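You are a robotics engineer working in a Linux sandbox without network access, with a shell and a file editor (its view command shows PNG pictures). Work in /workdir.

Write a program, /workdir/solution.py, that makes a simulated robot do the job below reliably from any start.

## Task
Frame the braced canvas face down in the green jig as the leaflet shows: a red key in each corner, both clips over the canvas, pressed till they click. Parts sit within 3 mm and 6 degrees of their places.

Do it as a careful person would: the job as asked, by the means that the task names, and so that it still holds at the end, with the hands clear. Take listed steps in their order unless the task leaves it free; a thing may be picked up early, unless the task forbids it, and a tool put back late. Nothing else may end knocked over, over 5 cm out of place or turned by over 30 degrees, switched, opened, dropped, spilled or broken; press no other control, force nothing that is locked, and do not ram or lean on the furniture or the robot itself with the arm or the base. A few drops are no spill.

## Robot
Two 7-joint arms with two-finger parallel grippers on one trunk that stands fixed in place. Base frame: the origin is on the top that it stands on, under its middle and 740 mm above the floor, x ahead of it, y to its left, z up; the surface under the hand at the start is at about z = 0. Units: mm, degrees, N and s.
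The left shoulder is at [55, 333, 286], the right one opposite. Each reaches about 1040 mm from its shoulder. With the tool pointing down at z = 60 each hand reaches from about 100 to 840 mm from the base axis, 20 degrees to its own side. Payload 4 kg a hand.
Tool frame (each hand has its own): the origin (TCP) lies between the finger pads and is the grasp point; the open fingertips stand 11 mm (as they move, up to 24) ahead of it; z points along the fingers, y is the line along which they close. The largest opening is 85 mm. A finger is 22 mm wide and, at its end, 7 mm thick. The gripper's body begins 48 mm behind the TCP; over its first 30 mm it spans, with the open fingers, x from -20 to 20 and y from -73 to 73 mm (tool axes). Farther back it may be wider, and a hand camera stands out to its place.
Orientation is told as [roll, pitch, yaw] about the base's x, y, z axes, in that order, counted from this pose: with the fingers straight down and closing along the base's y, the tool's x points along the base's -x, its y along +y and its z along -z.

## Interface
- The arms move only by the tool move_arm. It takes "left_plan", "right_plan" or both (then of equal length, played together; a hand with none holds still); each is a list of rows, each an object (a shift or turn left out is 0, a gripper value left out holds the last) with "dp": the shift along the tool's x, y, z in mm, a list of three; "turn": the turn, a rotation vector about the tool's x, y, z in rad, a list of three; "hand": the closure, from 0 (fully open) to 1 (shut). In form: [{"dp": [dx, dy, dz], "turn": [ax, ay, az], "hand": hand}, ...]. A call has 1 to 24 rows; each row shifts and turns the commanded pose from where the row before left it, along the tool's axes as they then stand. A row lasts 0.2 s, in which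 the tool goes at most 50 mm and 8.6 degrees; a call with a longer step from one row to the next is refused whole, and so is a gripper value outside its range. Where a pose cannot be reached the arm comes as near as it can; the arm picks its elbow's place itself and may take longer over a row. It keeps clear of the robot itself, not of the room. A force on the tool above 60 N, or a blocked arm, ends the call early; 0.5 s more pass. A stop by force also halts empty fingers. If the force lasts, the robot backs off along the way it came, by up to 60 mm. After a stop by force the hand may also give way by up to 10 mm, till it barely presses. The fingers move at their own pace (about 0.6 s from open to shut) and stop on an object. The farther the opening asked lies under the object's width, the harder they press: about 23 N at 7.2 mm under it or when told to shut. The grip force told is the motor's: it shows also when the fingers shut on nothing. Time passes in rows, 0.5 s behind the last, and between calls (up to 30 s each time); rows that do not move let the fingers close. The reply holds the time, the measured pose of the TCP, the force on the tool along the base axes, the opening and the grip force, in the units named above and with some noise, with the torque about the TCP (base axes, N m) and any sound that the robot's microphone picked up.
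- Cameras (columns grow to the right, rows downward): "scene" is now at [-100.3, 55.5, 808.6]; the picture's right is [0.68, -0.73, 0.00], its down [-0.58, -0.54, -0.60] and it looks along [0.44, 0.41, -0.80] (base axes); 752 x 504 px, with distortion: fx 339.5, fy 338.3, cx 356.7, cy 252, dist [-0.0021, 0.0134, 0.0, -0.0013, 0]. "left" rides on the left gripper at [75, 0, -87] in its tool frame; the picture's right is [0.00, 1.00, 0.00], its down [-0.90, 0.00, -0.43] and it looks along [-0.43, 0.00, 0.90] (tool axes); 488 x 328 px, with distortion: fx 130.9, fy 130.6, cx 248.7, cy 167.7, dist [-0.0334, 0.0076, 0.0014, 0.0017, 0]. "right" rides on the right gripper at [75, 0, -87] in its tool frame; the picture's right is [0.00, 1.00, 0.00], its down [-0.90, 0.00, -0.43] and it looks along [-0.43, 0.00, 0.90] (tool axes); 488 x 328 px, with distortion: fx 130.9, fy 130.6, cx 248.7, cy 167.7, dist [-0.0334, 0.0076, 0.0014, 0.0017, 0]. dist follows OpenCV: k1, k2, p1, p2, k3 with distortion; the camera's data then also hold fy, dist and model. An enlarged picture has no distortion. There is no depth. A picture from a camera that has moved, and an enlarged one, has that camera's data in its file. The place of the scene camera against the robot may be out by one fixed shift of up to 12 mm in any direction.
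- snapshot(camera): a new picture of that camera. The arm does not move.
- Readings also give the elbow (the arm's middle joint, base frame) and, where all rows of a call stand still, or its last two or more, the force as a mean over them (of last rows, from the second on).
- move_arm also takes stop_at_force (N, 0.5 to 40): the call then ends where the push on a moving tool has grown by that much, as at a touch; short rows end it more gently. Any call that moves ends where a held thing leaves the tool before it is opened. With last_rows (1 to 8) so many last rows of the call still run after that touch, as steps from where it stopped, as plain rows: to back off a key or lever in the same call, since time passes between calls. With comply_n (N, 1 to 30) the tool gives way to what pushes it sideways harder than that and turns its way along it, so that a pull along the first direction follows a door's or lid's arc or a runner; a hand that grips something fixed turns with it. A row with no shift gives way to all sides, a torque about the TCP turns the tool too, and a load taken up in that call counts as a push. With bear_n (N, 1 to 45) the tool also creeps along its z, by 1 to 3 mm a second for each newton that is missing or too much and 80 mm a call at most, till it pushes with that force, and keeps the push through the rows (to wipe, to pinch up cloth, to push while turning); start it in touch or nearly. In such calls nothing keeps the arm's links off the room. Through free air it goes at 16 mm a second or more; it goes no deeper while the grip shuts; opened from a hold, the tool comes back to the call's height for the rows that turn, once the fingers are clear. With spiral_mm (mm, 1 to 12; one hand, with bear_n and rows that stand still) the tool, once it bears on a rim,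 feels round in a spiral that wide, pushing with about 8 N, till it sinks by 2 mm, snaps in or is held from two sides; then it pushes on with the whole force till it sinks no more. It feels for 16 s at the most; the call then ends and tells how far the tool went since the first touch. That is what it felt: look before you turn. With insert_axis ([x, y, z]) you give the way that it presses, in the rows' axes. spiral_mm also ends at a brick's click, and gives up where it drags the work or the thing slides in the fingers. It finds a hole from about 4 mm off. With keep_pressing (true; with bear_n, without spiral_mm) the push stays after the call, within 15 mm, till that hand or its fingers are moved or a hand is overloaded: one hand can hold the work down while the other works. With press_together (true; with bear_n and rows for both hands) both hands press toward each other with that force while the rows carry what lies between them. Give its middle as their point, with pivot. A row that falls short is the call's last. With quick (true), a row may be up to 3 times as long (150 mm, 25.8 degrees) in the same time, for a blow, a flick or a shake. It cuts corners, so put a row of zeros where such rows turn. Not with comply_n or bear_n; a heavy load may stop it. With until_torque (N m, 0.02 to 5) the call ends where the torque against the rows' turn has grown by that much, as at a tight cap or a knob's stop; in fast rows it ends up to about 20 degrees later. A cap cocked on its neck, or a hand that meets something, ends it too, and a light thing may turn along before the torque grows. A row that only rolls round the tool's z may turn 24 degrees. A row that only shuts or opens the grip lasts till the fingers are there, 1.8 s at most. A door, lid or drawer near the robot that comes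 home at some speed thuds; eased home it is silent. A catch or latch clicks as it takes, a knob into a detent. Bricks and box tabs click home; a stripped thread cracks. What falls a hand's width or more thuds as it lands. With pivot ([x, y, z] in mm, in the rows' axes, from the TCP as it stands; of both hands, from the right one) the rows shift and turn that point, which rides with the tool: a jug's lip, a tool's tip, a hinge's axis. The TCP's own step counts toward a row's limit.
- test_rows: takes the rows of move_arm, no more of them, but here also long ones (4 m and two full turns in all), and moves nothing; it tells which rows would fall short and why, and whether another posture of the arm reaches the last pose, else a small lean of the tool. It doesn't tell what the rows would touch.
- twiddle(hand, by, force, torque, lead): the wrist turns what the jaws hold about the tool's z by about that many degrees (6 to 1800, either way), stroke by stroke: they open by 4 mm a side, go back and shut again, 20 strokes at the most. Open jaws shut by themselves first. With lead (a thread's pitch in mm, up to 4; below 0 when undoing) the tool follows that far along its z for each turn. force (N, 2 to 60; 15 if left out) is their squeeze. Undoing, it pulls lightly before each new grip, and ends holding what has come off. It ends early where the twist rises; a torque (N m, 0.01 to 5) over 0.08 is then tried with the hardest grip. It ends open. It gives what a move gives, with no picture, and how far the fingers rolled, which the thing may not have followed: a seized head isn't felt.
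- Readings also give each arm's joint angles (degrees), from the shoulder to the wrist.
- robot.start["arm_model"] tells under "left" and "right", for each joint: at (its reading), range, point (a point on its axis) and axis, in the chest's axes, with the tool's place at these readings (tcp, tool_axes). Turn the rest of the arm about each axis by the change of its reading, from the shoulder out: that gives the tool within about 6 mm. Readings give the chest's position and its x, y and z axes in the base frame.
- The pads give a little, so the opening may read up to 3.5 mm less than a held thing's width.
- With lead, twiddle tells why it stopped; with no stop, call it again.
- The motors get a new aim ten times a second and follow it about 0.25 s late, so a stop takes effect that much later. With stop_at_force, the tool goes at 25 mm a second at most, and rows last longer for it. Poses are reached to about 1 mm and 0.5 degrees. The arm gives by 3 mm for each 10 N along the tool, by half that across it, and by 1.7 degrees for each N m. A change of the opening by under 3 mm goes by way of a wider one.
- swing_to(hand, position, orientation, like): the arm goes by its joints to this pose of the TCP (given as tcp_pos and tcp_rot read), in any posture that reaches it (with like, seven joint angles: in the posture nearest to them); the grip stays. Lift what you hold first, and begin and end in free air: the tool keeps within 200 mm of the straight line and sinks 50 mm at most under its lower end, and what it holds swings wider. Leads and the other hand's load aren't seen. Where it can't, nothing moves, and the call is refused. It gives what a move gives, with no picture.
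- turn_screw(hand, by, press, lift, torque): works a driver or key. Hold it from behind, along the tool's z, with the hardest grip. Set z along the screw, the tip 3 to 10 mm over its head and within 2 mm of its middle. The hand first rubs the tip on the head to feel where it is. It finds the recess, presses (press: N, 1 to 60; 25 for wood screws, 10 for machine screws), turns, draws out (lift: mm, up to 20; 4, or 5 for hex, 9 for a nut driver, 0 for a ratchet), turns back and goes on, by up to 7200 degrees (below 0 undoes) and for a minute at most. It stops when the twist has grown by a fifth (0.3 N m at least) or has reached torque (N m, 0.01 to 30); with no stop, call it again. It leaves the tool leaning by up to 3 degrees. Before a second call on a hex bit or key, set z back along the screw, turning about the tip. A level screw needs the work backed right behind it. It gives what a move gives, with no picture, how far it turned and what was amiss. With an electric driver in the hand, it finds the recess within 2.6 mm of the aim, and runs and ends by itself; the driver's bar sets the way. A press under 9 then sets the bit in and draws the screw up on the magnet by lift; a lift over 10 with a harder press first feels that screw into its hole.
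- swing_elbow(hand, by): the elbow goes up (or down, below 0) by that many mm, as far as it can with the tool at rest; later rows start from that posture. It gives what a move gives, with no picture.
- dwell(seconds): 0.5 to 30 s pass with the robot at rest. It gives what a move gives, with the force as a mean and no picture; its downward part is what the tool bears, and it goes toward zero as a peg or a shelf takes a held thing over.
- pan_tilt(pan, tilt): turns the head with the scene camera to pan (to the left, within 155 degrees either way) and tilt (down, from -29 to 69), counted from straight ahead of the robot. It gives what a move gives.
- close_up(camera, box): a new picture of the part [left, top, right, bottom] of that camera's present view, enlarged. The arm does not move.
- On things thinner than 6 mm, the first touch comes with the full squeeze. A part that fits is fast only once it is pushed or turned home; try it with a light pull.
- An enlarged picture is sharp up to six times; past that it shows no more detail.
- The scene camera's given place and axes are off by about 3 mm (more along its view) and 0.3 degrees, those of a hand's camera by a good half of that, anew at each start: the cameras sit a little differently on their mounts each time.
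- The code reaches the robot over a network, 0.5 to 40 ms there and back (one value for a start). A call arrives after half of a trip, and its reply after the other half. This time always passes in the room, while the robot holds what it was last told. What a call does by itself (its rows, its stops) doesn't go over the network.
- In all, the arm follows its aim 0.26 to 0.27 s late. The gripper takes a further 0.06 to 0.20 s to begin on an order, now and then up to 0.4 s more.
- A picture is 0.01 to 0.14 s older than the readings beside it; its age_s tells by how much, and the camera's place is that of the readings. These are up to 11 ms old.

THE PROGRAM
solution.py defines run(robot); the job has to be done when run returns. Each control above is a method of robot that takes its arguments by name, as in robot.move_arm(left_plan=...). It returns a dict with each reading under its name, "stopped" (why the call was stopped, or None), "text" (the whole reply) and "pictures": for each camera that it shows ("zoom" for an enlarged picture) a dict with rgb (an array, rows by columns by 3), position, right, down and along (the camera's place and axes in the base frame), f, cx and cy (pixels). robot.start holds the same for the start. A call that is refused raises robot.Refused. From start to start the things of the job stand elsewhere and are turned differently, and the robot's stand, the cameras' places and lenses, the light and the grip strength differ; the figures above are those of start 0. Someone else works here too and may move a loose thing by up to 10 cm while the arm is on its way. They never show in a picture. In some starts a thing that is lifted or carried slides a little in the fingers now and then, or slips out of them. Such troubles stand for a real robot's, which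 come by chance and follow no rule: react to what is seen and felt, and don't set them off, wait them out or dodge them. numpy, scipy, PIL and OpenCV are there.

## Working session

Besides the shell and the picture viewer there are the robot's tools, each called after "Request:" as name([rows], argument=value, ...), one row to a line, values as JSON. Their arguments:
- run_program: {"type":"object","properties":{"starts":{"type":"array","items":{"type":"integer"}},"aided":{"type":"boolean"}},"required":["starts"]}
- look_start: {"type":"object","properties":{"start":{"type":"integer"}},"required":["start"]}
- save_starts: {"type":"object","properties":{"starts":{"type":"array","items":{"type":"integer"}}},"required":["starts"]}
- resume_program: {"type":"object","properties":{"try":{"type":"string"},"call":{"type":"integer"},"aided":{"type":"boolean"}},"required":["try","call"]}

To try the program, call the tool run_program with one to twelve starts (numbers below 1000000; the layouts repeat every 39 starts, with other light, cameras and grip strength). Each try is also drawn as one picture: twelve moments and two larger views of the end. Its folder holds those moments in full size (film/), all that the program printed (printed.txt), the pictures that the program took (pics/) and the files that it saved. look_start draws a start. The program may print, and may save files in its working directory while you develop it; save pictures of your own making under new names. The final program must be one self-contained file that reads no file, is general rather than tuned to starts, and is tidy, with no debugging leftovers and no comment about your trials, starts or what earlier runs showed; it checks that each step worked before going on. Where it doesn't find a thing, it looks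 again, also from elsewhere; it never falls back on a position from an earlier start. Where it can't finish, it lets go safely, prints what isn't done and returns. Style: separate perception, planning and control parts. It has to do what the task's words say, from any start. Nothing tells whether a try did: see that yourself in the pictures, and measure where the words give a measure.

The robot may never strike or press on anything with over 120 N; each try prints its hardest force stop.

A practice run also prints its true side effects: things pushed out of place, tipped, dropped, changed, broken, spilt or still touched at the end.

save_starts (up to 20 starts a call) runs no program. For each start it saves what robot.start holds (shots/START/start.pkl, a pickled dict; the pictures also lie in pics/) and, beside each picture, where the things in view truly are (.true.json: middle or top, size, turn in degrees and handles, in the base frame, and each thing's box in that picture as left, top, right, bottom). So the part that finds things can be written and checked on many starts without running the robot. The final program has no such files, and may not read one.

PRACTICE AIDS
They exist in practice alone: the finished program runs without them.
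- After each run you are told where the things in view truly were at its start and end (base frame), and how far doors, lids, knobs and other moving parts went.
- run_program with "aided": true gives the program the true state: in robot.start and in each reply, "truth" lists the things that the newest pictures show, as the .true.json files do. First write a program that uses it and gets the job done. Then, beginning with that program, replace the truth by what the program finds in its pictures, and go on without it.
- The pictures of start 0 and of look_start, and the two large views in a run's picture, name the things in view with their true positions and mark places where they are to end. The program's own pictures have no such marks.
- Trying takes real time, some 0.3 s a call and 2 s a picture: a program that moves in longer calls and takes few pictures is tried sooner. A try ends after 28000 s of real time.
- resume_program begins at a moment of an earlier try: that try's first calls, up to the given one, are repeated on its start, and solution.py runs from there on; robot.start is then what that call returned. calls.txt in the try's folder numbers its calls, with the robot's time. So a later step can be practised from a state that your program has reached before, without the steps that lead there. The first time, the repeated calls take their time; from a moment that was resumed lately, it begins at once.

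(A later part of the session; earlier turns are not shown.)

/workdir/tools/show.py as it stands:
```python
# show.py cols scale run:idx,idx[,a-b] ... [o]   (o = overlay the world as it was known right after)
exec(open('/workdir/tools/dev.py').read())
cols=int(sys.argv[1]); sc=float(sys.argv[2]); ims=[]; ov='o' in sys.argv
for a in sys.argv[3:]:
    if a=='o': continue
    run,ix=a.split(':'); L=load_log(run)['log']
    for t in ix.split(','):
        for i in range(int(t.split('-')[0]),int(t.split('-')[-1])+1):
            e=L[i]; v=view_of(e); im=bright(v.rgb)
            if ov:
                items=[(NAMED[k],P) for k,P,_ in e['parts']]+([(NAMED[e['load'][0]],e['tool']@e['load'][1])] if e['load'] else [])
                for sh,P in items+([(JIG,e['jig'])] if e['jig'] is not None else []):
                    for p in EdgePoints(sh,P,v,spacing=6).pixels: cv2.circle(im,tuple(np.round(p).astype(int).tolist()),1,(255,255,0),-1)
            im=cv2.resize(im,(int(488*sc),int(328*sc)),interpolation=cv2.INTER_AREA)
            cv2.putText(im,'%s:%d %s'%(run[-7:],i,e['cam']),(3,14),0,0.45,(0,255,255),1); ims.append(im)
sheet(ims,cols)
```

Request:
run_program(starts=[59,60,61,62,63,64,65,66,67,68,98,106], aided=true)

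```text
start 59: the program ran to its end; ended at 497 s after 360 calls; force stops 0; side effects: none; picture: runs/037_start59/film.png
truly, at the start (base frame, mm): long frame moulding middle [71.0, 560.0, 15.0], turned -98.0 degrees; butterfly key middle [381.0, 677.0, 8.0], turned -120.0 degrees; short frame moulding middle [350.0, 311.0, 11.0], turned 171.0 degrees; butterfly key middle [300.0, 662.0, 8.0], turned 92.0 degrees; long frame moulding middle [235.0, 795.0, 15.0], turned -10.0 degrees; short frame moulding middle [443.0, 210.0, 11.0], turned 172.0 degrees; butterfly key middle [189.0, 663.0, 8.0], turned 63.0 degrees; braced canvas middle [251.0, 75.0, 8.0], turned 0.0 degrees; canvas clip middle [431.0, 967.0, 8.0], turned -75.0 degrees; canvas clip middle [361.0, 723.0, 8.0], turned -112.0 degrees; grooved post middle [264.0, -169.0, 79.0], turned 180.0 degrees; square pot rim middle [230.0, -63.0, 9.0], turned -90.0 degrees; grooved post middle [206.0, -169.0, 79.0], turned 180.0 degrees; grooved post middle [264.0, -227.0, 79.0], turned 180.0 degrees; grooved post middle [206.0, -227.0, 79.0], turned 180.0 degrees; post block middle [235.0, -198.0, 12.0], turned -90.0 degrees
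truly, at the end (base frame, mm): long frame moulding middle [216.0, 500.0, 27.0], turned -90.0 degrees; butterfly key middle [213.0, 607.0, 26.0], turned -135.0 degrees; short frame moulding middle [295.0, 604.0, 23.0], turned 180.0 degrees; butterfly key middle [377.0, 607.0, 26.0], turned 135.0 degrees; long frame moulding middle [373.0, 500.0, 27.0], turned 90.0 degrees; butterfly key middle [377.0, 393.0, 26.0], turned -134.0 degrees; short frame moulding middle [295.0, 396.0, 23.0], turned 0.0 degrees; butterfly key middle [213.0, 393.0, 26.0], turned -47.0 degrees; braced canvas middle [295.0, 499.0, 26.0], turned 90.0 degrees; canvas clip middle [227.0, 500.0, 42.0], turned -90.0 degrees; canvas clip middle [362.0, 500.0, 42.0], turned 90.0 degrees
[ 496|358] The frame is finished.
[ 497|360] END verdict worst 1.5 mm 2.0 deg dz 0.5 not there or unseen: []
[ 497|360] END real 752 cpu 83 pics 162 fitted 11

start 60: the program ran to its end; ended at 578 s after 367 calls; force stops 0; side effects: none; picture: runs/037_start60/film.png
truly, at the start (base frame, mm): long frame moulding middle [307.0, 600.0, 15.0], turned 1.0 degrees; butterfly key middle [235.0, 839.0, 8.0], turned 17.0 degrees; short frame moulding middle [145.0, 215.0, 11.0], turned 169.0 degrees; butterfly key middle [147.0, 532.0, 8.0], turned -98.0 degrees; long frame moulding middle [67.0, 692.0, 15.0], turned 3.0 degrees; butterfly key middle [273.0, 675.0, 8.0], turned 54.0 degrees; short frame moulding middle [238.0, 134.0, 11.0], turned -177.0 degrees; butterfly key middle [430.0, 777.0, 8.0], turned 79.0 degrees; braced canvas middle [251.0, -19.0, 8.0], turned 1.0 degrees; canvas clip middle [281.0, 749.0, 8.0], turned -169.0 degrees; canvas clip middle [260.0, 800.0,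 8.0], turned -100.0 degrees; square pot rim middle [230.0, -163.0, 9.0], turned -90.0 degrees; grooved post middle [264.0, -269.0, 79.0], turned 180.0 degrees; grooved post middle [206.0, -269.0, 79.0], turned 180.0 degrees
truly, at the end (base frame, mm): long frame moulding middle [373.0, 399.0, 27.0], turned 90.0 degrees; butterfly key middle [377.0, 507.0, 26.0], turned -46.0 degrees; short frame moulding middle [295.0, 296.0, 23.0], turned 0.0 degrees; butterfly key middle [213.0, 293.0, 26.0], turned -45.0 degrees; long frame moulding middle [216.0, 399.0, 27.0], turned -90.0 degrees; butterfly key middle [214.0, 507.0, 26.0], turned 44.0 degrees; short frame moulding middle [295.0, 504.0, 23.0], turned -180.0 degrees; butterfly key middle [376.0, 292.0, 26.0], turned 44.0 degrees; braced canvas middle [295.0, 399.0, 26.0], turned 90.0 degrees; canvas clip middle [362.0, 399.0, 42.0], turned 90.0 degrees; canvas clip middle [227.0, 400.0, 42.0], turned -90.0 degrees
[ 576|365] The frame is finished.
[ 578|367] END verdict worst 1.4 mm 0.9 deg dz 0.5 not there or unseen: []
[ 578|367] END real 892 cpu 146 pics 174 fitted 11

start 61: the program ran to its end; ended at 458 s after 328 calls; force stops 0; side effects: none; picture: runs/037_start61/film.png
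truly, at the start (base frame, mm): long frame moulding middle [261.0, 183.0, 15.0], turned 9.0 degrees; butterfly key middle [345.0, 383.0, 8.0], turned -159.0 degrees; short frame moulding middle [245.0, -199.0, 11.0], turned 176.0 degrees; butterfly key middle [217.0, 326.0, 8.0], turned 1.0 degrees; long frame moulding middle [232.0, 530.0, 15.0], turned 13.0 degrees; butterfly key middle [121.0, 100.0, 8.0], turned 63.0 degrees; short frame moulding middle [332.0, -290.0, 11.0], turned -11.0 degrees; butterfly key middle [436.0, 276.0, 8.0], turned 74.0 degrees; braced canvas middle [249.0, -412.0, 8.0], turned -4.0 degrees; canvas clip middle [58.0, 193.0, 8.0], turned 147.0 degrees; canvas clip middle [304.0, 260.0, 8.0], turned -4.0 degrees; picture frame leaflet middle [595.0, -58.0, 133.0], turned -84.0 degrees
truly, at the end (base frame, mm): long frame moulding middle [216.0, -1.0, 27.0], turned -90.0 degrees; butterfly key middle [376.0, 106.0, 26.0], turned 134.0 degrees; short frame moulding middle [295.0, 104.0, 23.0], turned 180.0 degrees; butterfly key middle [213.0, -108.0, 26.0], turned -45.0 degrees; long frame moulding middle [373.0, -1.0, 27.0], turned 90.0 degrees; butterfly key middle [212.0, 106.0, 26.0], turned 45.0 degrees; short frame moulding middle [295.0, -104.0, 23.0], turned 0.0 degrees; butterfly key middle [377.0, -108.0, 26.0], turned 45.0 degrees; braced canvas middle [295.0, 0.0, 26.0], turned 90.0 degrees; canvas clip middle [362.0, -1.0, 42.0], turned 90.0 degrees; canvas clip middle [227.0, -1.0, 42.0], turned -90.0 degrees
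[ 457|326] The frame is finished.
[ 458|328] END verdict worst 1.1 mm 1.1 deg dz 0.5 not there or unseen: []
[ 458|328] END real 672 cpu 51 pics 137 fitted 11

start 62: the program ran to its end; ended at 749 s after 522 calls; force stops 0; side effects: none; picture: runs/037_start62/film.png
truly, at the start (base frame, mm): long frame moulding middle [290.0, 184.0, 15.0], turned 2.0 degrees; butterfly key middle [171.0, 345.0, 8.0], turned -41.0 degrees; short frame moulding middle [65.0, -139.0, 11.0], turned -169.0 degrees; butterfly key middle [243.0, 378.0, 8.0], turned -76.0 degrees; long frame moulding middle [295.0, 282.0, 15.0], turned -3.0 degrees; butterfly key middle [396.0, 386.0, 8.0], turned -136.0 degrees; short frame moulding middle [349.0, -268.0, 11.0], turned -180.0 degrees; butterfly key middle [442.0, 367.0, 8.0], turned -100.0 degrees; braced canvas middle [403.0, -424.0, 8.0], turned 33.0 degrees; canvas clip middle [347.0, 451.0, 8.0], turned -2.0 degrees; picture frame leaflet middle [596.0, 80.0, 133.0], turned -86.0 degrees
truly, at the end (base frame, mm): long frame moulding middle [374.0, -1.0, 27.0], turned 90.0 degrees; butterfly key middle [213.0, -107.0, 26.0], turned -45.0 degrees; short frame moulding middle [296.0, -105.0, 23.0], turned 0.0 degrees; butterfly key middle [212.0, 108.0, 26.0], turned -135.0 degrees; long frame moulding middle [216.0, 0.0, 27.0], turned -90.0 degrees; butterfly key middle [377.0, 107.0, 26.0], turned 135.0 degrees; short frame moulding middle [294.0, 104.0, 23.0], turned -180.0 degrees; butterfly key middle [377.0, -108.0, 26.0], turned -136.0 degrees; braced canvas middle [294.0, 0.0, 26.0], turned 90.0 degrees; canvas clip middle [112.0, -133.0, 8.0], turned 90.0 degrees; canvas clip middle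 [227.0, 1.0, 42.0], turned -90.0 degrees
[ 729|512] Giving up: a clip did not go into its place
[ 748|520] Not fitted: 1 x clip
[ 749|522] END verdict worst 2.1 mm 1.3 deg dz 0.5 not there or unseen: ['clip']
[ 749|522] END real 1052 cpu 77 pics 178 fitted 10

start 63: the program ran to its end; ended at 510 s after 359 calls; force stops 0; side effects: none; picture: runs/037_start63/film.png
truly, at the start (base frame, mm): long frame moulding middle [207.0, 496.0, 15.0], turned -171.0 degrees; butterfly key middle [156.0, 730.0, 8.0], turned -151.0 degrees; short frame moulding middle [122.0, 138.0, 11.0], turned -10.0 degrees; butterfly key middle [261.0, 758.0, 8.0], turned -118.0 degrees; long frame moulding middle [312.0, 585.0, 15.0], turned -4.0 degrees; butterfly key middle [149.0, 661.0, 8.0], turned -75.0 degrees; short frame moulding middle [200.0, 27.0, 11.0], turned 1.0 degrees; butterfly key middle [454.0, 268.0, 8.0], turned -149.0 degrees; braced canvas middle [316.0, -120.0, 8.0], turned -7.0 degrees; canvas clip middle [286.0, 682.0, 8.0], turned 77.0 degrees; canvas clip middle [365.0, 685.0, 8.0], turned 56.0 degrees
truly, at the end (base frame, mm): long frame moulding middle [216.0, 300.0, 27.0], turned -90.0 degrees; butterfly key middle [377.0, 408.0, 26.0], turned 135.0 degrees; short frame moulding middle [295.0, 196.0, 23.0], turned 0.0 degrees; butterfly key middle [377.0, 193.0, 26.0], turned -136.0 degrees; long frame moulding middle [374.0, 300.0, 27.0], turned 90.0 degrees; butterfly key middle [213.0, 407.0, 26.0], turned -135.0 degrees; short frame moulding middle [295.0, 404.0, 23.0], turned -180.0 degrees; butterfly key middle [213.0, 193.0, 26.0], turned -45.0 degrees; braced canvas middle [295.0, 300.0, 26.0], turned 90.0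 degrees; canvas clip middle [227.0, 300.0, 42.0], turned -90.0 degrees; canvas clip middle [363.0, 301.0, 42.0], turned 89.0 degrees
[ 508|357] The frame is finished.
[ 510|359] END verdict worst 1.5 mm 1.0 deg dz 0.5 not there or unseen: []
[ 510|359] END real 779 cpu 65 pics 160 fitted 11

start 64: the program ran to its end; ended at 820 s after 557 calls; force stops 0; side effects: none; picture: runs/037_start64/film.png
truly, at the start (base frame, mm): long frame moulding middle [113.0, -62.0, 15.0], turned -99.0 degrees; butterfly key middle [260.0, 405.0, 8.0], turned 19.0 degrees; short frame moulding middle [241.0, -303.0, 11.0], turned 176.0 degrees; butterfly key middle [215.0, 332.0, 8.0], turned -94.0 degrees; long frame moulding middle [139.0, 230.0, 15.0], turned 7.0 degrees; butterfly key middle [149.0, 339.0, 8.0], turned -36.0 degrees; short frame moulding middle [220.0, -387.0, 11.0], turned -175.0 degrees; butterfly key middle [349.0, 302.0, 8.0], turned 65.0 degrees; braced canvas middle [403.0, -515.0, 8.0], turned -12.0 degrees; canvas clip middle [324.0, 193.0, 8.0], turned 95.0 degrees; canvas clip middle [406.0, 353.0, 8.0], turned 173.0 degrees; picture frame leaflet middle [527.0, -44.0, 133.0], turned -82.0 degrees; grooved post middle [264.0, -769.0, 79.0], turned 180.0 degrees; square pot rim middle [230.0, -663.0, 9.0], turned -90.0 degrees
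truly, at the end (base frame, mm): long frame moulding middle [216.0, -99.0, 27.0], turned -90.0 degrees; butterfly key middle [325.0, 94.0, 8.0], turned 44.0 degrees; short frame moulding middle [294.0, 3.0, 23.0], turned 179.0 degrees; butterfly key middle [376.0, 6.0, 26.0], turned -45.0 degrees; long frame moulding middle [373.0, -101.0, 27.0], turned 90.0 degrees; butterfly key middle [149.0, 339.0, 8.0], turned -36.0 degrees; short frame moulding middle [295.0, -204.0, 23.0], turned 0.0 degrees; butterfly key middle [213.0, 8.0, 26.0], turned 43.0 degrees; braced canvas middle [403.0, -515.0, 8.0], turned -12.0 degrees; canvas clip middle [324.0, 193.0, 8.0], turned 95.0 degrees; canvas clip middle [406.0, 353.0, 8.0], turned 173.0 degrees
[ 802|548] Giving up: a key did not go into its place
[ 819|555] Not fitted: 2 x key, 1 x canvas, 2 x clip
[ 820|557] END verdict worst 1.1 mm 1.9 deg dz 0.5 not there or unseen: ['key', 'key', 'canvas', 'clip', 'clip']
[ 820|557] END real 1220 cpu 112 pics 197 fitted 6

start 65: the program ran to its end; ended at 497 s after 351 calls; force stops 0; side effects: none; picture: runs/037_start65/film.png
truly, at the start (base frame, mm): long frame moulding middle [207.0, 575.0, 15.0], turned -2.0 degrees; butterfly key middle [448.0, 652.0, 8.0], turned 2.0 degrees; short frame moulding middle [232.0, 218.0, 11.0], turned -178.0 degrees; butterfly key middle [85.0, 633.0, 8.0], turned 61.0 degrees; long frame moulding middle [151.0, 824.0, 15.0], turned -1.0 degrees; butterfly key middle [449.0, 456.0, 8.0], turned 79.0 degrees; short frame moulding middle [167.0, 85.0, 11.0], turned -153.0 degrees; butterfly key middle [74.0, 691.0, 8.0], turned -89.0 degrees; braced canvas middle [458.0, -43.0, 8.0], turned 1.0 degrees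; canvas clip middle [244.0, 689.0, 8.0], turned 127.0 degrees; canvas clip middle [381.0, 653.0, 8.0], turned -108.0 degrees; picture frame leaflet middle [576.0, 396.0, 133.0], turned -90.0 degrees; square pot rim middle [230.0, -163.0, 9.0], turned -90.0 degrees; grooved post middle [264.0, -269.0, 79.0], turned 180.0 degrees; grooved post middle [206.0, -269.0, 79.0], turned 180.0 degrees; grooved post middle [264.0, -327.0, 79.0], turned 180.0 degrees
truly, at the end (base frame, mm): long frame moulding middle [217.0, 401.0, 27.0], turned -90.0 degrees; butterfly key middle [214.0, 294.0, 26.0], turned -45.0 degrees; short frame moulding middle [295.0, 504.0, 23.0], turned -180.0 degrees; long frame moulding middle [374.0, 400.0, 27.0], turned 90.0 degrees; butterfly key middle [377.0, 293.0, 26.0], turned 45.0 degrees; short frame moulding middle [295.0, 296.0, 23.0], turned 0.0 degrees; braced canvas middle [295.0, 401.0, 26.0], turned 90.0 degrees; canvas clip middle [228.0, 401.0, 42.0], turned -89.0 degrees; canvas clip middle [363.0, 400.0, 42.0], turned 90.0 degrees
[ 495|349] The frame is finished.
[ 497|351] END verdict worst 1.2 mm 1.0 deg dz 0.5 not there or unseen: []
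[ 497|351] END real 707 cpu 54 pics 148 fitted 11

start 66: the program ran to its end; ended at 472 s after 355 calls; force stops 0; side effects: none; picture: runs/037_start66/film.png
truly, at the start (base frame, mm): long frame moulding middle [60.0, 547.0, 15.0], turned -102.0 degrees; butterfly key middle [491.0, 737.0, 8.0], turned 117.0 degrees; short frame moulding middle [242.0, 306.0, 11.0], turned -10.0 degrees; butterfly key middle [242.0, 664.0, 8.0], turned 0.0 degrees; long frame moulding middle [204.0, 798.0, 15.0], turned -175.0 degrees; butterfly key middle [224.0, 910.0, 8.0], turned -66.0 degrees; short frame moulding middle [275.0, 216.0, 11.0], turned 180.0 degrees; butterfly key middle [475.0, 801.0, 8.0], turned 13.0 degrees; braced canvas middle [393.0, 73.0, 8.0], turned -113.0 degrees; canvas clip middle [226.0, 989.0, 8.0], turned 128.0 degrees; grooved post middle [264.0, -169.0, 79.0], turned 180.0 degrees; grooved post middle [206.0, -169.0, 79.0], turned 180.0 degrees; square pot rim middle [230.0, -63.0, 9.0], turned -90.0 degrees; grooved post middle [264.0, -227.0, 79.0], turned 180.0 degrees; grooved post middle [206.0, -227.0, 79.0], turned 180.0 degrees; post block middle [235.0, -198.0, 12.0], turned -90.0 degrees
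truly, at the end (base frame, mm): long frame moulding middle [217.0, 500.0, 27.0], turned -90.0 degrees; short frame moulding middle [296.0, 395.0, 23.0], turned 0.0 degrees; long frame moulding middle [374.0, 500.0, 27.0], turned 90.0 degrees; butterfly key middle [377.0, 392.0, 26.0], turned 45.0 degrees; short frame moulding middle [296.0, 604.0, 23.0], turned -180.0 degrees; braced canvas middle [296.0, 499.0, 26.0], turned -90.0 degrees; canvas clip middle [228.0, 500.0, 42.0], turned -89.0 degrees; canvas clip middle [363.0, 500.0, 42.0], turned 90.0 degrees
[ 471|353] The frame is finished.
[ 472|355] END verdict worst 1.7 mm 2.0 deg dz 0.5 not there or unseen: []
[ 472|355] END real 722 cpu 67 pics 157 fitted 11

start 67: the program ran to its end; ended at 494 s after 335 calls; force stops 0; side effects: none; picture: runs/037_start67/film.png
truly, at the start (base frame, mm): long frame moulding middle [344.0, 353.0, 15.0], turned 17.0 degrees; butterfly key middle [-4.0, 164.0, 8.0], turned -147.0 degrees; short frame moulding middle [229.0, -238.0, 11.0], turned -178.0 degrees; butterfly key middle [92.0, 251.0, 8.0], turned 121.0 degrees; long frame moulding middle [241.0, 160.0, 15.0], turned 170.0 degrees; butterfly key middle [138.0, 325.0, 8.0], turned 92.0 degrees; short frame moulding middle [263.0, -338.0, 11.0], turned -172.0 degrees; butterfly key middle [-57.0, 94.0, 8.0], turned 84.0 degrees; braced canvas middle [212.0, -472.0, 8.0], turned -12.0 degrees; canvas clip middle [18.0, 88.0, 8.0], turned -70.0 degrees; canvas clip middle [194.0, 452.0, 8.0], turned 163.0 degrees; picture frame leaflet middle [504.0, -48.0, 133.0], turned -95.0 degrees
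truly, at the end (base frame, mm): long frame moulding middle [272.0, -50.0, 27.0], turned 90.0 degrees; butterfly key middle [113.0, 56.0, 26.0], turned -135.0 degrees; short frame moulding middle [195.0, 54.0, 23.0], turned -180.0 degrees; butterfly key middle [113.0, -158.0, 26.0], turned 135.0 degrees; long frame moulding middle [116.0, -51.0, 27.0], turned -90.0 degrees; butterfly key middle [277.0, 57.0, 26.0], turned 135.0 degrees; short frame moulding middle [194.0, -154.0, 23.0], turned 0.0 degrees; butterfly key middle [275.0, -158.0, 26.0], turned 45.0 degrees; braced canvas middle [195.0, -50.0, 26.0], turned -90.0 degrees; canvas clip middle [127.0, -51.0, 42.0], turned -90.0 degrees; canvas clip middle [261.0, -50.0, 42.0], turned 90.0 degrees
[ 493|333] The frame is finished.
[ 494|335] END verdict worst 1.1 mm 0.1 deg dz 0.5 not there or unseen: []
[ 494|335] END real 681 cpu 46 pics 129 fitted 11

start 68: the program ran to its end; ended at 522 s after 344 calls; force stops 0; side effects: none; picture: runs/037_start68/film.png
truly, at the start (base frame, mm): long frame moulding middle [206.0, 97.0, 15.0], turned 3.0 degrees; butterfly key middle [114.0, 282.0, 8.0], turned 172.0 degrees; short frame moulding middle [273.0, -291.0, 11.0], turned 7.0 degrees; butterfly key middle [170.0, 155.0, 8.0], turned 13.0 degrees; long frame moulding middle [242.0, 217.0, 15.0], turned -8.0 degrees; butterfly key middle [263.0, 349.0, 8.0], turned -165.0 degrees; short frame moulding middle [256.0, -361.0, 11.0], turned -179.0 degrees; butterfly key middle [511.0, 310.0, 8.0], turned -124.0 degrees; braced canvas middle [187.0, -516.0, 8.0], turned -15.0 degrees; canvas clip middle [284.0, 290.0, 8.0], turned -61.0 degrees; canvas clip middle [459.0,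 313.0, 8.0], turned 59.0 degrees; picture frame leaflet middle [586.0, -63.0, 133.0], turned -89.0 degrees; square pot rim middle [230.0, -663.0, 9.0], turned -90.0 degrees; grooved post middle [264.0, -769.0, 79.0], turned 180.0 degrees
truly, at the end (base frame, mm): long frame moulding middle [217.0, -99.0, 27.0], turned -90.0 degrees; butterfly key middle [213.0, -206.0, 26.0], turned -44.0 degrees; short frame moulding middle [295.0, -203.0, 23.0], turned 0.0 degrees; butterfly key middle [377.0, 8.0, 26.0], turned -44.0 degrees; long frame moulding middle [374.0, -99.0, 27.0], turned 90.0 degrees; butterfly key middle [214.0, 8.0, 26.0], turned -135.0 degrees; short frame moulding middle [295.0, 4.0, 23.0], turned 180.0 degrees; butterfly key middle [376.0, -207.0, 26.0], turned -136.0 degrees; braced canvas middle [295.0, -98.0, 26.0], turned 90.0 degrees; canvas clip middle [228.0, -99.0, 42.0], turned -90.0 degrees; canvas clip middle [363.0, -99.0, 42.0], turned 90.0 degrees
[ 521|342] The frame is finished.
[ 522|344] END verdict worst 1.3 mm 1.1 deg dz 0.5 not there or unseen: []
[ 522|344] END real 781 cpu 65 pics 141 fitted 11

start 98: the program ran to its end; ended at 679 s after 465 calls; force stops 0; side effects: none; picture: runs/037_start98/film.png
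truly, at the start (base frame, mm): long frame moulding middle [71.0, 560.0, 15.0], turned -98.0 degrees; butterfly key middle [380.0, 677.0, 8.0], turned -120.0 degrees; short frame moulding middle [350.0, 311.0, 11.0], turned 171.0 degrees; butterfly key middle [299.0, 662.0, 8.0], turned 92.0 degrees; long frame moulding middle [235.0, 795.0, 15.0], turned -10.0 degrees; short frame moulding middle [443.0, 210.0, 11.0], turned 172.0 degrees; butterfly key middle [189.0, 663.0, 8.0], turned 63.0 degrees; braced canvas middle [251.0, 75.0, 8.0], turned 0.0 degrees; canvas clip middle [431.0, 967.0, 8.0], turned -75.0 degrees; canvas clip middle [361.0, 724.0, 8.0], turned -112.0 degrees; grooved post middle [264.0, -169.0, 79.0], turned 180.0 degrees; square pot rim middle [230.0, -63.0, 9.0], turned -90.0 degrees; grooved post middle [206.0, -169.0, 79.0], turned 180.0 degrees; grooved post middle [264.0, -227.0, 79.0], turned 180.0 degrees; post block middle [235.0, -198.0, 12.0], turned -90.0 degrees; grooved post middle [206.0, -227.0, 79.0], turned 180.0 degrees
truly, at the end (base frame, mm): long frame moulding middle [217.0, 501.0, 27.0], turned -90.0 degrees; butterfly key middle [214.0, 608.0, 26.0], turned -135.0 degrees; short frame moulding middle [295.0, 397.0, 23.0], turned 0.0 degrees; butterfly key middle [377.0, 393.0, 26.0], turned 44.0 degrees; long frame moulding middle [374.0, 500.0, 27.0], turned 90.0 degrees; short frame moulding middle [295.0, 604.0, 23.0], turned 180.0 degrees; butterfly key middle [213.0, 394.0, 26.0], turned -45.0 degrees; braced canvas middle [294.0, 501.0, 26.0], turned 90.0 degrees; canvas clip middle [228.0, 501.0, 42.0], turned -90.0 degrees; canvas clip middle [363.0, 500.0, 42.0], turned 90.0 degrees
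[ 678|463] The frame is finished.
[ 679|465] END verdict worst 1.5 mm 0.9 deg dz 0.5 not there or unseen: ['key']
[ 679|465] END real 1006 cpu 125 pics 201 fitted 11

start 106: the program ran to its end; ended at 625 s after 397 calls; force stops 0; side effects: none; picture: runs/037_start106/film.png
truly, at the start (base frame, mm): long frame moulding middle [344.0, 353.0, 15.0], turned 17.0 degrees; butterfly key middle [-4.0, 164.0, 8.0], turned -147.0 degrees; short frame moulding middle [229.0, -238.0, 11.0], turned -178.0 degrees; butterfly key middle [92.0, 251.0, 8.0], turned 121.0 degrees; long frame moulding middle [241.0, 160.0, 15.0], turned 170.0 degrees; butterfly key middle [138.0, 325.0, 8.0], turned 92.0 degrees; short frame moulding middle [263.0, -338.0, 11.0], turned -172.0 degrees; butterfly key middle [-57.0, 94.0, 8.0], turned 84.0 degrees; braced canvas middle [212.0, -472.0, 8.0], turned -12.0 degrees; canvas clip middle [18.0, 88.0, 8.0], turned -70.0 degrees; canvas clip middle [194.0, 452.0, 8.0], turned 163.0 degrees; picture frame leaflet middle [504.0, -48.0, 133.0], turned -95.0 degrees
truly, at the end (base frame, mm): long frame moulding middle [274.0, -51.0, 27.0], turned 90.0 degrees; butterfly key middle [114.0, 56.0, 26.0], turned -137.0 degrees; short frame moulding middle [196.0, 53.0, 23.0], turned -180.0 degrees; butterfly key middle [113.0, -158.0, 26.0], turned -45.0 degrees; long frame moulding middle [117.0, -51.0, 27.0], turned -90.0 degrees; butterfly key middle [277.0, 56.0, 26.0], turned 135.0 degrees; short frame moulding middle [194.0, -155.0, 23.0], turned 0.0 degrees; butterfly key middle [276.0, -158.0, 26.0], turned 42.0 degrees; braced canvas middle [195.0, -51.0, 26.0], turned -90.0 degrees; canvas clip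 middle [128.0, -50.0, 42.0], turned -88.0 degrees; canvas clip middle [263.0, -51.0, 42.0], turned 90.0 degrees
[ 624|395] The frame is finished.
[ 625|397] END verdict worst 1.2 mm 2.8 deg dz 0.5 not there or unseen: []
[ 625|397] END real 930 cpu 112 pics 167 fitted 11
```

```bash
cd /workdir; awk -F'[][|]' '$2>=385 && $2<=520' runs/037_start62/trace.txt | cut -c1-190 | head -70
```

```text
[ 385|273]   rec clip OK (346.8 439.9 0.0|-1.5) d (3.3 1.8 0.0|0.9) 0.59:0.59 alt 0.35 0.37 0.39 0.48 [113]
[ 392|276]   grip 16.2 F 43 err [ 0.6  0.  -0.7]
[ 398|279]   inhand clip 0.78:0.78 (0.2 0.2 -0.5|0.1 0.1 0.2) [114]
[ 398|281]   frame (-0.5 -0.1 0.0|0.2) (0.8 1.1 0.0|-0.0) (0.4 -0.1 0.0|0.0) (1.4 -1.0 0.0|-0.2) [115, 116]
[ 405|285]     heard: snap
[ 405|285]   lower left 0.6 part-seat (0.2 0.1 0.6|-0.1 0.1 0.1) F [-0.8  0.8  0.5]
[ 407|288]   rec clip OK (215.4 0.3 34.0|-89.5) d (0.0 -0.5 0.0|0.1) 0.83:0.83  [117]
[ 407|288] FITTED clip 0 (-0.5 -0.6 0.0|0.2) 117
[ 407|288] PLAN clip left (92.8 432.2 0.0|87.7) -> 1 (372.0 1.3 34.0|90.2) lean 36 gc 4.0 open 34 cost 8.0 0.3s
[ 415|292]   rec clip OK (92.8 432.5 0.0|87.4) d (0.3 0.1 0.0|-0.2) 0.65:0.65 alt 0.36 0.38 0.51 0.49 [118]
[ 421|295]   grip 15.8 F 43 err [-0.4 -0.2  0.6]
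[ 423|296]   route 3 1.8s
[ 442|300]   inhand clip 0.71:0.71 (0.3 -0.0 0.1|-0.8 -0.0 0.9) [119]
[ 442|301]   frame (-0.5 -0.1 0.0|0.2) (0.8 1.1 0.0|-0.0) (0.4 -0.1 0.0|0.0) (1.1 -1.2 0.0|-0.2) [120]
[ 448|305]   lower left 7.1 part-seat (-0.4 -0.7 7.1|-0.1 0.3 -0.2) F [-0.1  0.3  1.4]
[ 450|306] Setback: a clip did not go into its place
[ 451|308]   inhand clip 0.70:0.70 (0.1 0.1 -0.2|-0.2 -0.0 0.2) [121]
[ 451|309]   frame (-0.5 -0.1 0.0|0.2) (0.8 1.1 0.0|-0.0) (0.4 -0.1 0.0|0.0) (1.2 -0.8 0.0|-0.1) [122]
[ 456|312]   lower left 7.2 part-seat (-0.3 -0.4 7.2|-0.0 -0.1 0.1) F [-0.3  0.2  1.2]
[ 457|313] Setback: a clip did not go into its place
[ 460|315]   inhand clip 0.70:0.70 (0.2 0.2 -0.1|0.1 0.1 -0.2) [123]
[ 467|317]   lower left 0.4 part-seat (-0.4 0.2 0.4|0.3 0.0 -0.4) F [ 0.5 -0.8 -0.7]
[ 470|319] PLAN clip left (123.2 -132.6 0.0|90.3) -> 1 (372.0 1.3 34.0|90.2) lean 0 gc 0.0 open 34 cost 0.9 0.4s
[ 474|323]   rec clip OK (123.3 -133.5 0.0|90.4) d (-0.9 -0.1 0.0|0.2) 0.83:0.83  [124]
[ 480|326]   grip 15.8 F 43 err [-0.2  0.   0.1]
[ 484|329]   inhand clip 0.74:0.74 (0.6 0.1 -0.5|0.0 -0.1 0.4) [125]
[ 484|331]   frame (-0.5 -0.1 0.0|0.2) (0.8 1.1 0.0|-0.0) (0.5 -0.3 0.0|0.0) (1.1 -1.1 0.0|-0.1) [126, 127]
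[ 489|334]   lower left 7.5 part-seat (-0.2 -0.7 7.5|-0.1 -0.1 0.0) F [0.1 0.5 1.5]
[ 491|335] Setback: a clip did not go into its place
[ 492|337]   inhand clip 0.73:0.73 (0.1 0.0 -0.2|0.0 0.0 -0.1) [128]
[ 492|339]   frame (-0.5 -0.1 0.0|0.2) (0.8 1.1 0.0|-0.0) (0.6 -0.3 0.0|-0.0) (1.0 -1.1 0.0|-0.0) [129, 130]
[ 497|342]   lower left 7.4 part-seat (-0.7 -0.5 7.4|-0.1 -0.1 0.1) F [-1.1  1.5  1.8]
[ 498|343] Setback: a clip did not go into its place
[ 502|345]   inhand clip 0.69:0.69 (-0.0 0.1 0.2|0.1 0.1 -0.4) [131]
[ 508|347]   lower left 0.2 part-seat (0.5 0.6 0.2|0.1 -0.1 -0.0) F [-0.4  0.9  0.5]
[ 511|349] PLAN clip left (123.2 -132.6 0.0|90.3) -> 1 (372.0 1.3 34.0|90.2) lean 0 gc 0.0 open 34 cost 0.9 0.4s
[ 514|352]   rec clip OK (123.3 -132.2 0.0|90.5) d (0.4 -0.1 0.0|0.2) 0.82:0.82  [132]
[ 519|355]   grip 15.9 F 43 err [-0.1  0.  -0.7]
```

```bash
cd /workdir; awk -F'[][|]' '$2>=170 && $2<=480' runs/037_start64/trace.txt | grep -v "rec \|route" | cut -c1-190 | head -80
```

```text
[ 186|131]   grip 33.8 F 34 err [ 0.2 -0.4  0.1]
[ 193|136]   inhand short moulding 0.58:0.71 (1.8 1.2 5.9|0.9 0.3 0.1) [66, 67]
[ 200|138]   lower left -5.9 part-seat (0.6 0.3 -5.9|0.1 0.2 -0.1) F [-0.3 -0.1  0.1]
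[ 202|140] PLAN short moulding right (283.0 136.0 0.0|-0.1) -> 1 (294.5 -206.9 12.0|-0.1) lean 0 gc 0.0 open 52 cost 1.3 0.3s
[ 213|149]   grip 34.2 F 35 err [0.1 0.3 0.7]
[ 217|153]   inhand short moulding 0.51:0.36 (0.2 1.1 11.7|0.7 -0.1 0.6) [72, 73]
[ 222|156]   lower left 0.0 part-seat (0.3 0.3 0.0|-0.0 0.0 -0.0) F [-0.1 -0.2 -0.7]
[ 227|158]   lower left 0.5 part-seat (-0.4 0.4 0.5|0.2 -0.2 -0.2) F [-1.1 -0.3  2.2]
[ 234|164] see [ 294.5 -206.9   34. ] 2 right 77
[ 238|168] see [ 294.5 -206.9   34. ] 2 right 80
[ 248|176] Setback: a short moulding is not in its place
[ 265|186] see [ 288.8 -207.8   51.2] 2 right 94
[ 265|190] FOUND True 11 cpu 20
[ 265|190] PLAN short moulding right (300.6 -218.9 19.7|-1.3 t19) -> 1 (294.5 -206.9 12.0|-0.1) lean 0 gc 0.0 open 52 cost 1.1 0.4s
[ 278|195] Setback: a short moulding is not where it was seen
[ 278|202] FOUND True 11 cpu 13
[ 278|202] PLAN short moulding right (300.1 -215.5 18.3|-1.1 t6) -> 1 (294.5 -206.9 12.0|-0.1) lean -12 gc 0.7 open 52 cost 1.0 0.6s
[ 303|209]   grip 34.5 F 35 err [-1.5  1.5  0.4]
[ 306|213]   inhand short moulding 0.49:0.30 (0.3 0.6 -2.9|0.5 0.3 0.5) [111, 112]
[ 306|213] Setback: the short moulding does not sit in the fingers as it should
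[ 310|216]   inhand short moulding 0.34:0.31 (-0.2 -0.2 -0.5|-0.1 0.2 0.1) [113, 114]
[ 316|218]   lower left 2.5 part-seat (0.8 0.3 2.5|-0.2 -0.4 0.1) F [ 0.  -0.8  0.3]
[ 319|220] PLAN short moulding right (243.0 136.1 0.0|-0.1) -> 1 (294.5 -206.9 12.0|-0.1) lean 0 gc 0.0 open 52 cost 1.1 0.4s
[ 327|228]   grip 34.2 F 35 err [ 0.5 -0.4  0.7]
[ 332|232]   inhand short moulding 0.42:0.44 (-0.3 0.6 11.5|0.4 -0.0 0.8) [118, 119]
[ 337|235]   lower left 0.1 part-seat (-0.1 -0.2 0.1|-0.1 -0.2 -0.1) F [-0.5 -0.6 -0.7]
[ 342|237]   lower left -8.0 part-seat (1.3 -0.4 -8.0|-0.5 0.1 0.0) F [ 0.6 -0.2  0.4]
[ 350|243] see [ 294.5 -206.9   34. ] 2 right 123
[ 354|247] see [ 294.5 -206.9   34. ] 2 right 126
[ 354|250] Setback: a short moulding sits too far off its place
[ 354|250] PLAN short moulding left (289.7 -206.8 12.0|0.1) -> 1 (294.5 -206.9 12.0|-0.1) lean 0 gc 0.0 open 52 cost 2.1 0.4s
[ 369|257] Setback: a short moulding is not where it was seen
[ 369|261] FOUND True 11 cpu 8
[ 369|261] PLAN key left (348.8 301.8 0.0|66.3) -> 2 (212.8 7.4 18.5|44.8) lean 0 gc 0.0 open 40 cost 1.1 1.3s
[ 392|268]   grip 22.1 F 35 err [-0.1 -0.5 -0.2]
[ 398|271]   inhand key 0.90:0.90 (-0.1 0.0 -0.6|0.0 0.2 -0.0) [137]
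[ 398|272]   frame (-0.6 -0.9 0.0|0.0) (1.2 -2.0 0.0|0.8) (0.1 0.0 0.0|-0.2) (-1.7 0.3 -0.0|0.7) [138]
[ 404|276]   lower left 0.0 part-seat (0.1 -0.1 0.0|-0.3 -0.0 0.0) F [-0.5 -0.1  0.4]
[ 410|281]   press 0.1 F [-0.7  0.5  0. ]
[ 412|283]   key seen True [139]
[ 412|283] FITTED key 2 (0.1 -0.7 0.0|179.9) 139
[ 412|283] PLAN key right (214.7 332.0 0.0|-92.9) -> 1 (376.5 7.3 18.5|-44.8) lean 0 gc 0.0 open 40 cost 2.1 0.4s
[ 428|291]   grip 21.9 F 35 err [ 0.2 -0.5 -0. ]
[ 435|294]   inhand key 0.31:0.31 (0.3 0.0 0.3|-0.1 0.0 0.1) [141]
[ 435|294] Setback: the key does not sit in the fingers as it should
[ 437|296]   inhand key 0.34:0.34 (-0.2 0.0 -0.4|0.0 0.0 -0.0) [142]
[ 443|298]   lower left 0.2 part-seat (-0.3 0.0 0.2|0.1 0.1 0.2) F [-0.1  0.2  0.1]
[ 446|300] PLAN key right (322.9 96.0 0.0|-45.1) -> 1 (376.5 7.3 18.5|-44.8) lean 0 gc 0.0 open 40 cost 0.4 0.8s
[ 454|306]   grip 21.9 F 35 err [-0.4 -0.2 -0. ]
[ 457|309]   inhand key 0.32:0.32 (-0.1 0.0 -0.2|0.0 0.0 -0.0) [144]
[ 457|309] Setback: the key does not sit in the fingers as it should
[ 459|311]   inhand key 0.27:0.27 (0.1 -0.0 0.2|-0.0 -0.0 0.0) [145]
[ 465|313]   lower left 0.1 part-seat (-0.2 1.1 0.1|-0.0 0.1 0.2) F [-0.5  0.6  0.6]
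[ 468|315] PLAN key right (322.9 96.0 0.0|-45.1) -> 1 (376.5 7.3 18.5|-44.8) lean 0 gc 0.0 open 40 cost 0.7 0.8s
[ 475|321]   grip 21.8 F 35 err [-0.1 -0.1 -0.2]
[ 478|324]   inhand key 0.36:0.36 (-0.3 0.0 -0.6|0.1 0.1 -0.1) [147]
[ 478|325]   frame (-0.6 -0.9 0.0|0.0) (1.2 -2.0 0.0|0.8) (0.1 -0.6 0.0|-0.2) (-1.7 0.3 -0.0|0.7) [148]
```

```bash
cd /workdir; python3 tools/show.py 4 0.6 037_start62:120,126,127,125 037_start64:66,72,73,118,138,141,144,148 o; awk -F'[][|]' '$2>478 && $2<=620' runs/037_start64/trace.txt | grep -v "rec \|route" | cut -c1-150 | head -40; grep "frame\|FITTED.*moulding\|mount" runs/037_start62/trace.txt | head -16 | cut -c1-150
```

```text
[ 484|328]   lower left 0.0 part-seat (0.3 0.3 0.0|0.0 0.1 0.1) F [-0.4  0.   0.7]
[ 490|333]   press 0.3 F [-0.4 -1.2  1. ]
[ 492|335]   key seen True [149]
[ 492|335] FITTED key 1 (-0.4 0.7 0.0|0.3) 149
[ 492|335] PLAN key right (260.1 404.3 0.0|18.6) -> 0 (377.0 -205.8 18.5|45.7) lean 12 gc 0.7 open 40 cost 2.7 0.3s
[ 502|341]   grip 22.0 F 35 err [0.2 0.7 0.3]
[ 512|345]   inhand key 0.28:0.28 (0.3 0.1 0.3|-0.0 0.0 0.1) [151]
[ 512|345] Setback: the key does not sit in the fingers as it should
[ 515|347]   inhand key 0.23:0.23 (-0.2 0.0 -0.3|0.0 0.0 -0.0) [152]
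[ 521|349]   lower left -0.1 part-seat (0.4 -0.6 -0.1|0.0 -0.3 0.2) F [ 1.  -0.6  0.1]
[ 524|351] PLAN key right (322.9 96.0 0.0|44.9) -> 0 (377.0 -205.8 18.5|45.7) lean 0 gc 0.0 open 40 cost 0.7 0.5s
[ 532|357]   grip 22.1 F 35 err [ 0.1 -0.1  0.1]
[ 536|360]   inhand key 0.36:0.36 (-0.0 0.1 -0.1|0.1 0.0 -0.0) [154]
[ 536|361]   frame (-0.6 -0.9 0.0|0.0) (1.2 -2.0 0.0|0.8) (0.1 -0.6 0.0|-0.2) (-1.7 0.3 -0.0|0.7) [155]
[ 542|364]   lower left 5.3 part-seat (0.5 -0.6 5.3|0.0 -0.0 0.1) F [ 0.7 -0.2  0.7]
[ 543|365] Setback: a key did not go into its place
[ 544|367]   inhand key 0.37:0.37 (-0.1 0.1 -0.2|0.0 0.0 0.0) [156]
[ 544|368]   frame (-0.6 -0.9 0.0|0.0) (1.2 -2.0 0.0|0.8) (0.1 -0.6 0.0|-0.2) (-1.7 0.3 -0.0|0.7) [157]
[ 549|371]   lower left 4.7 part-seat (-0.1 -0.4 4.7|0.0 -0.0 0.1) F [-0.3  0.4  1.7]
[ 550|372] Setback: a key did not go into its place
[ 554|374]   inhand key 0.39:0.39 (-0.3 0.0 -0.4|-0.0 -0.0 0.0) [158]
[ 560|376]   lower left 0.7 part-seat (0.7 -0.2 0.7|-0.1 -0.0 0.3) F [0.4 0.4 0.3]
[ 563|378] PLAN key right (322.9 96.0 0.0|44.9) -> 0 (377.0 -205.8 18.5|45.7) lean 0 gc 0.0 open 40 cost 0.9 0.6s
[ 570|384]   grip 22.0 F 35 err [-0.2 -0.1  0.7]
[ 575|387]   inhand key 0.27:0.27 (0.2 0.0 0.3|0.0 -0.0 0.0) [160]
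[ 575|387] Setback: the key does not sit in the fingers as it should
[ 578|389]   inhand key 0.29:0.29 (0.1 0.0 0.1|0.0 0.0 0.0) [161]
[ 584|391]   lower left 0.1 part-seat (0.3 0.2 0.1|0.1 -0.1 -0.0) F [-0.1  0.6  0.4]
[ 588|393] PLAN key right (322.9 96.0 0.0|44.9) -> 0 (377.0 -205.8 18.5|45.7) lean 0 gc 0.0 open 40 cost 1.2 0.6s
[ 595|399]   grip 22.1 F 35 err [ 0.   0.  -0.4]
[ 599|402]   inhand key 0.31:0.31 (0.3 0.0 0.2|-0.1 0.1 0.1) [163]
[ 599|403]   frame (-0.6 -0.9 0.0|0.0) (1.2 -2.0 0.0|0.8) (0.1 -0.6 0.0|-0.2) (-1.7 0.3 -0.0|0.7) [164]
[ 605|407]   lower left 4.3 part-seat (-0.0 0.1 4.3|0.1 -0.1 -0.3) F [ 0.3 -0.1  1.2]
[ 607|408] Setback: a key did not go into its place
[ 608|410]   inhand key 0.27:0.27 (0.2 0.0 0.1|-0.1 0.1 0.1) [165]
[ 608|411]   frame (-0.6 -0.9 0.0|0.0) (1.2 -2.0 0.0|0.8) (0.1 -0.6 0.0|-0.2) (-1.7 0.3 -0.0|0.7) [166]
[ 614|415]   lower left 4.7 part-seat (-0.0 0.2 4.7|0.1 -0.1 -0.3) F [-0.1  0.   0.7]
[ 615|416] Setback: a key did not go into its place
[ 618|418]   inhand key 0.29:0.29 (-0.0 -0.0 -0.1|-0.0 0.0 0.0) [167]
[  47| 36] mount (1.2 -2.0 0.6|-0.1 -0.0 -0.0) score 0.87 jig (294.6 0.2 0.0|-89.7) 19..28
[  79| 60] FITTED long moulding 0 (-0.6 -0.6 0.0|-0.0) 37
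[ 107| 80] FITTED long moulding 1 (0.2 -0.6 0.0|-0.0) 45
[ 158|120] FITTED short moulding 0 (-0.0 -0.4 0.0|0.1) 63
[ 196|143] FITTED short moulding 1 (0.2 -0.5 0.0|-0.1) 71
[ 211|153]   frame (-0.6 -0.6 0.0|-0.0) (0.4 -0.4 0.0|-0.0) (0.4 -0.3 0.0|0.1) (0.2 -0.5 0.0|-0.1) [74]
[ 241|174]   frame (-0.6 -0.6 0.0|-0.0) (0.8 1.1 0.0|-0.0) (0.4 -0.3 0.0|0.1) (-0.3 -1.1 0.0|-0.2) [78]
[ 272|195]   frame (-0.3 -0.1 0.0|-0.0) (0.8 1.1 0.0|-0.0) (0.3 -0.7 0.0|0.1) (-0.3 -1.1 0.0|-0.2) [82]
[ 311|218] mount (-0.9 0.5 -0.4|0.2 0.0 0.0) score 0.85 jig (294.7 -0.1 0.0|-90.1) 85..91
[ 333|228]   frame (-0.6 -0.9 0.0|-0.1) (0.8 1.1 0.0|-0.0) (0.3 -0.7 0.0|0.1) (0.7 -1.1 0.0|-0.2) [94]
[ 349|243]   frame (-0.8 -0.2 0.0|0.0) (0.8 1.1 0.0|-0.0) (-0.1 -0.2 0.0|-0.0) (0.4 -1.3 0.0|-0.2) [96, 97, 98, 99]
[ 398|281]   frame (-0.5 -0.1 0.0|0.2) (0.8 1.1 0.0|-0.0) (0.4 -0.1 0.0|0.0) (1.4 -1.0 0.0|-0.2) [115, 116]
[ 442|301]   frame (-0.5 -0.1 0.0|0.2) (0.8 1.1 0.0|-0.0) (0.4 -0.1 0.0|0.0) (1.1 -1.2 0.0|-0.2) [120]
[ 451|309]   frame (-0.5 -0.1 0.0|0.2) (0.8 1.1 0.0|-0.0) (0.4 -0.1 0.0|0.0) (1.2 -0.8 0.0|-0.1) [122]
[ 484|331]   frame (-0.5 -0.1 0.0|0.2) (0.8 1.1 0.0|-0.0) (0.5 -0.3 0.0|0.0) (1.1 -1.1 0.0|-0.1) [126, 127]
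[ 492|339]   frame (-0.5 -0.1 0.0|0.2) (0.8 1.1 0.0|-0.0) (0.6 -0.3 0.0|-0.0) (1.0 -1.1 0.0|-0.0) [129, 130]
```

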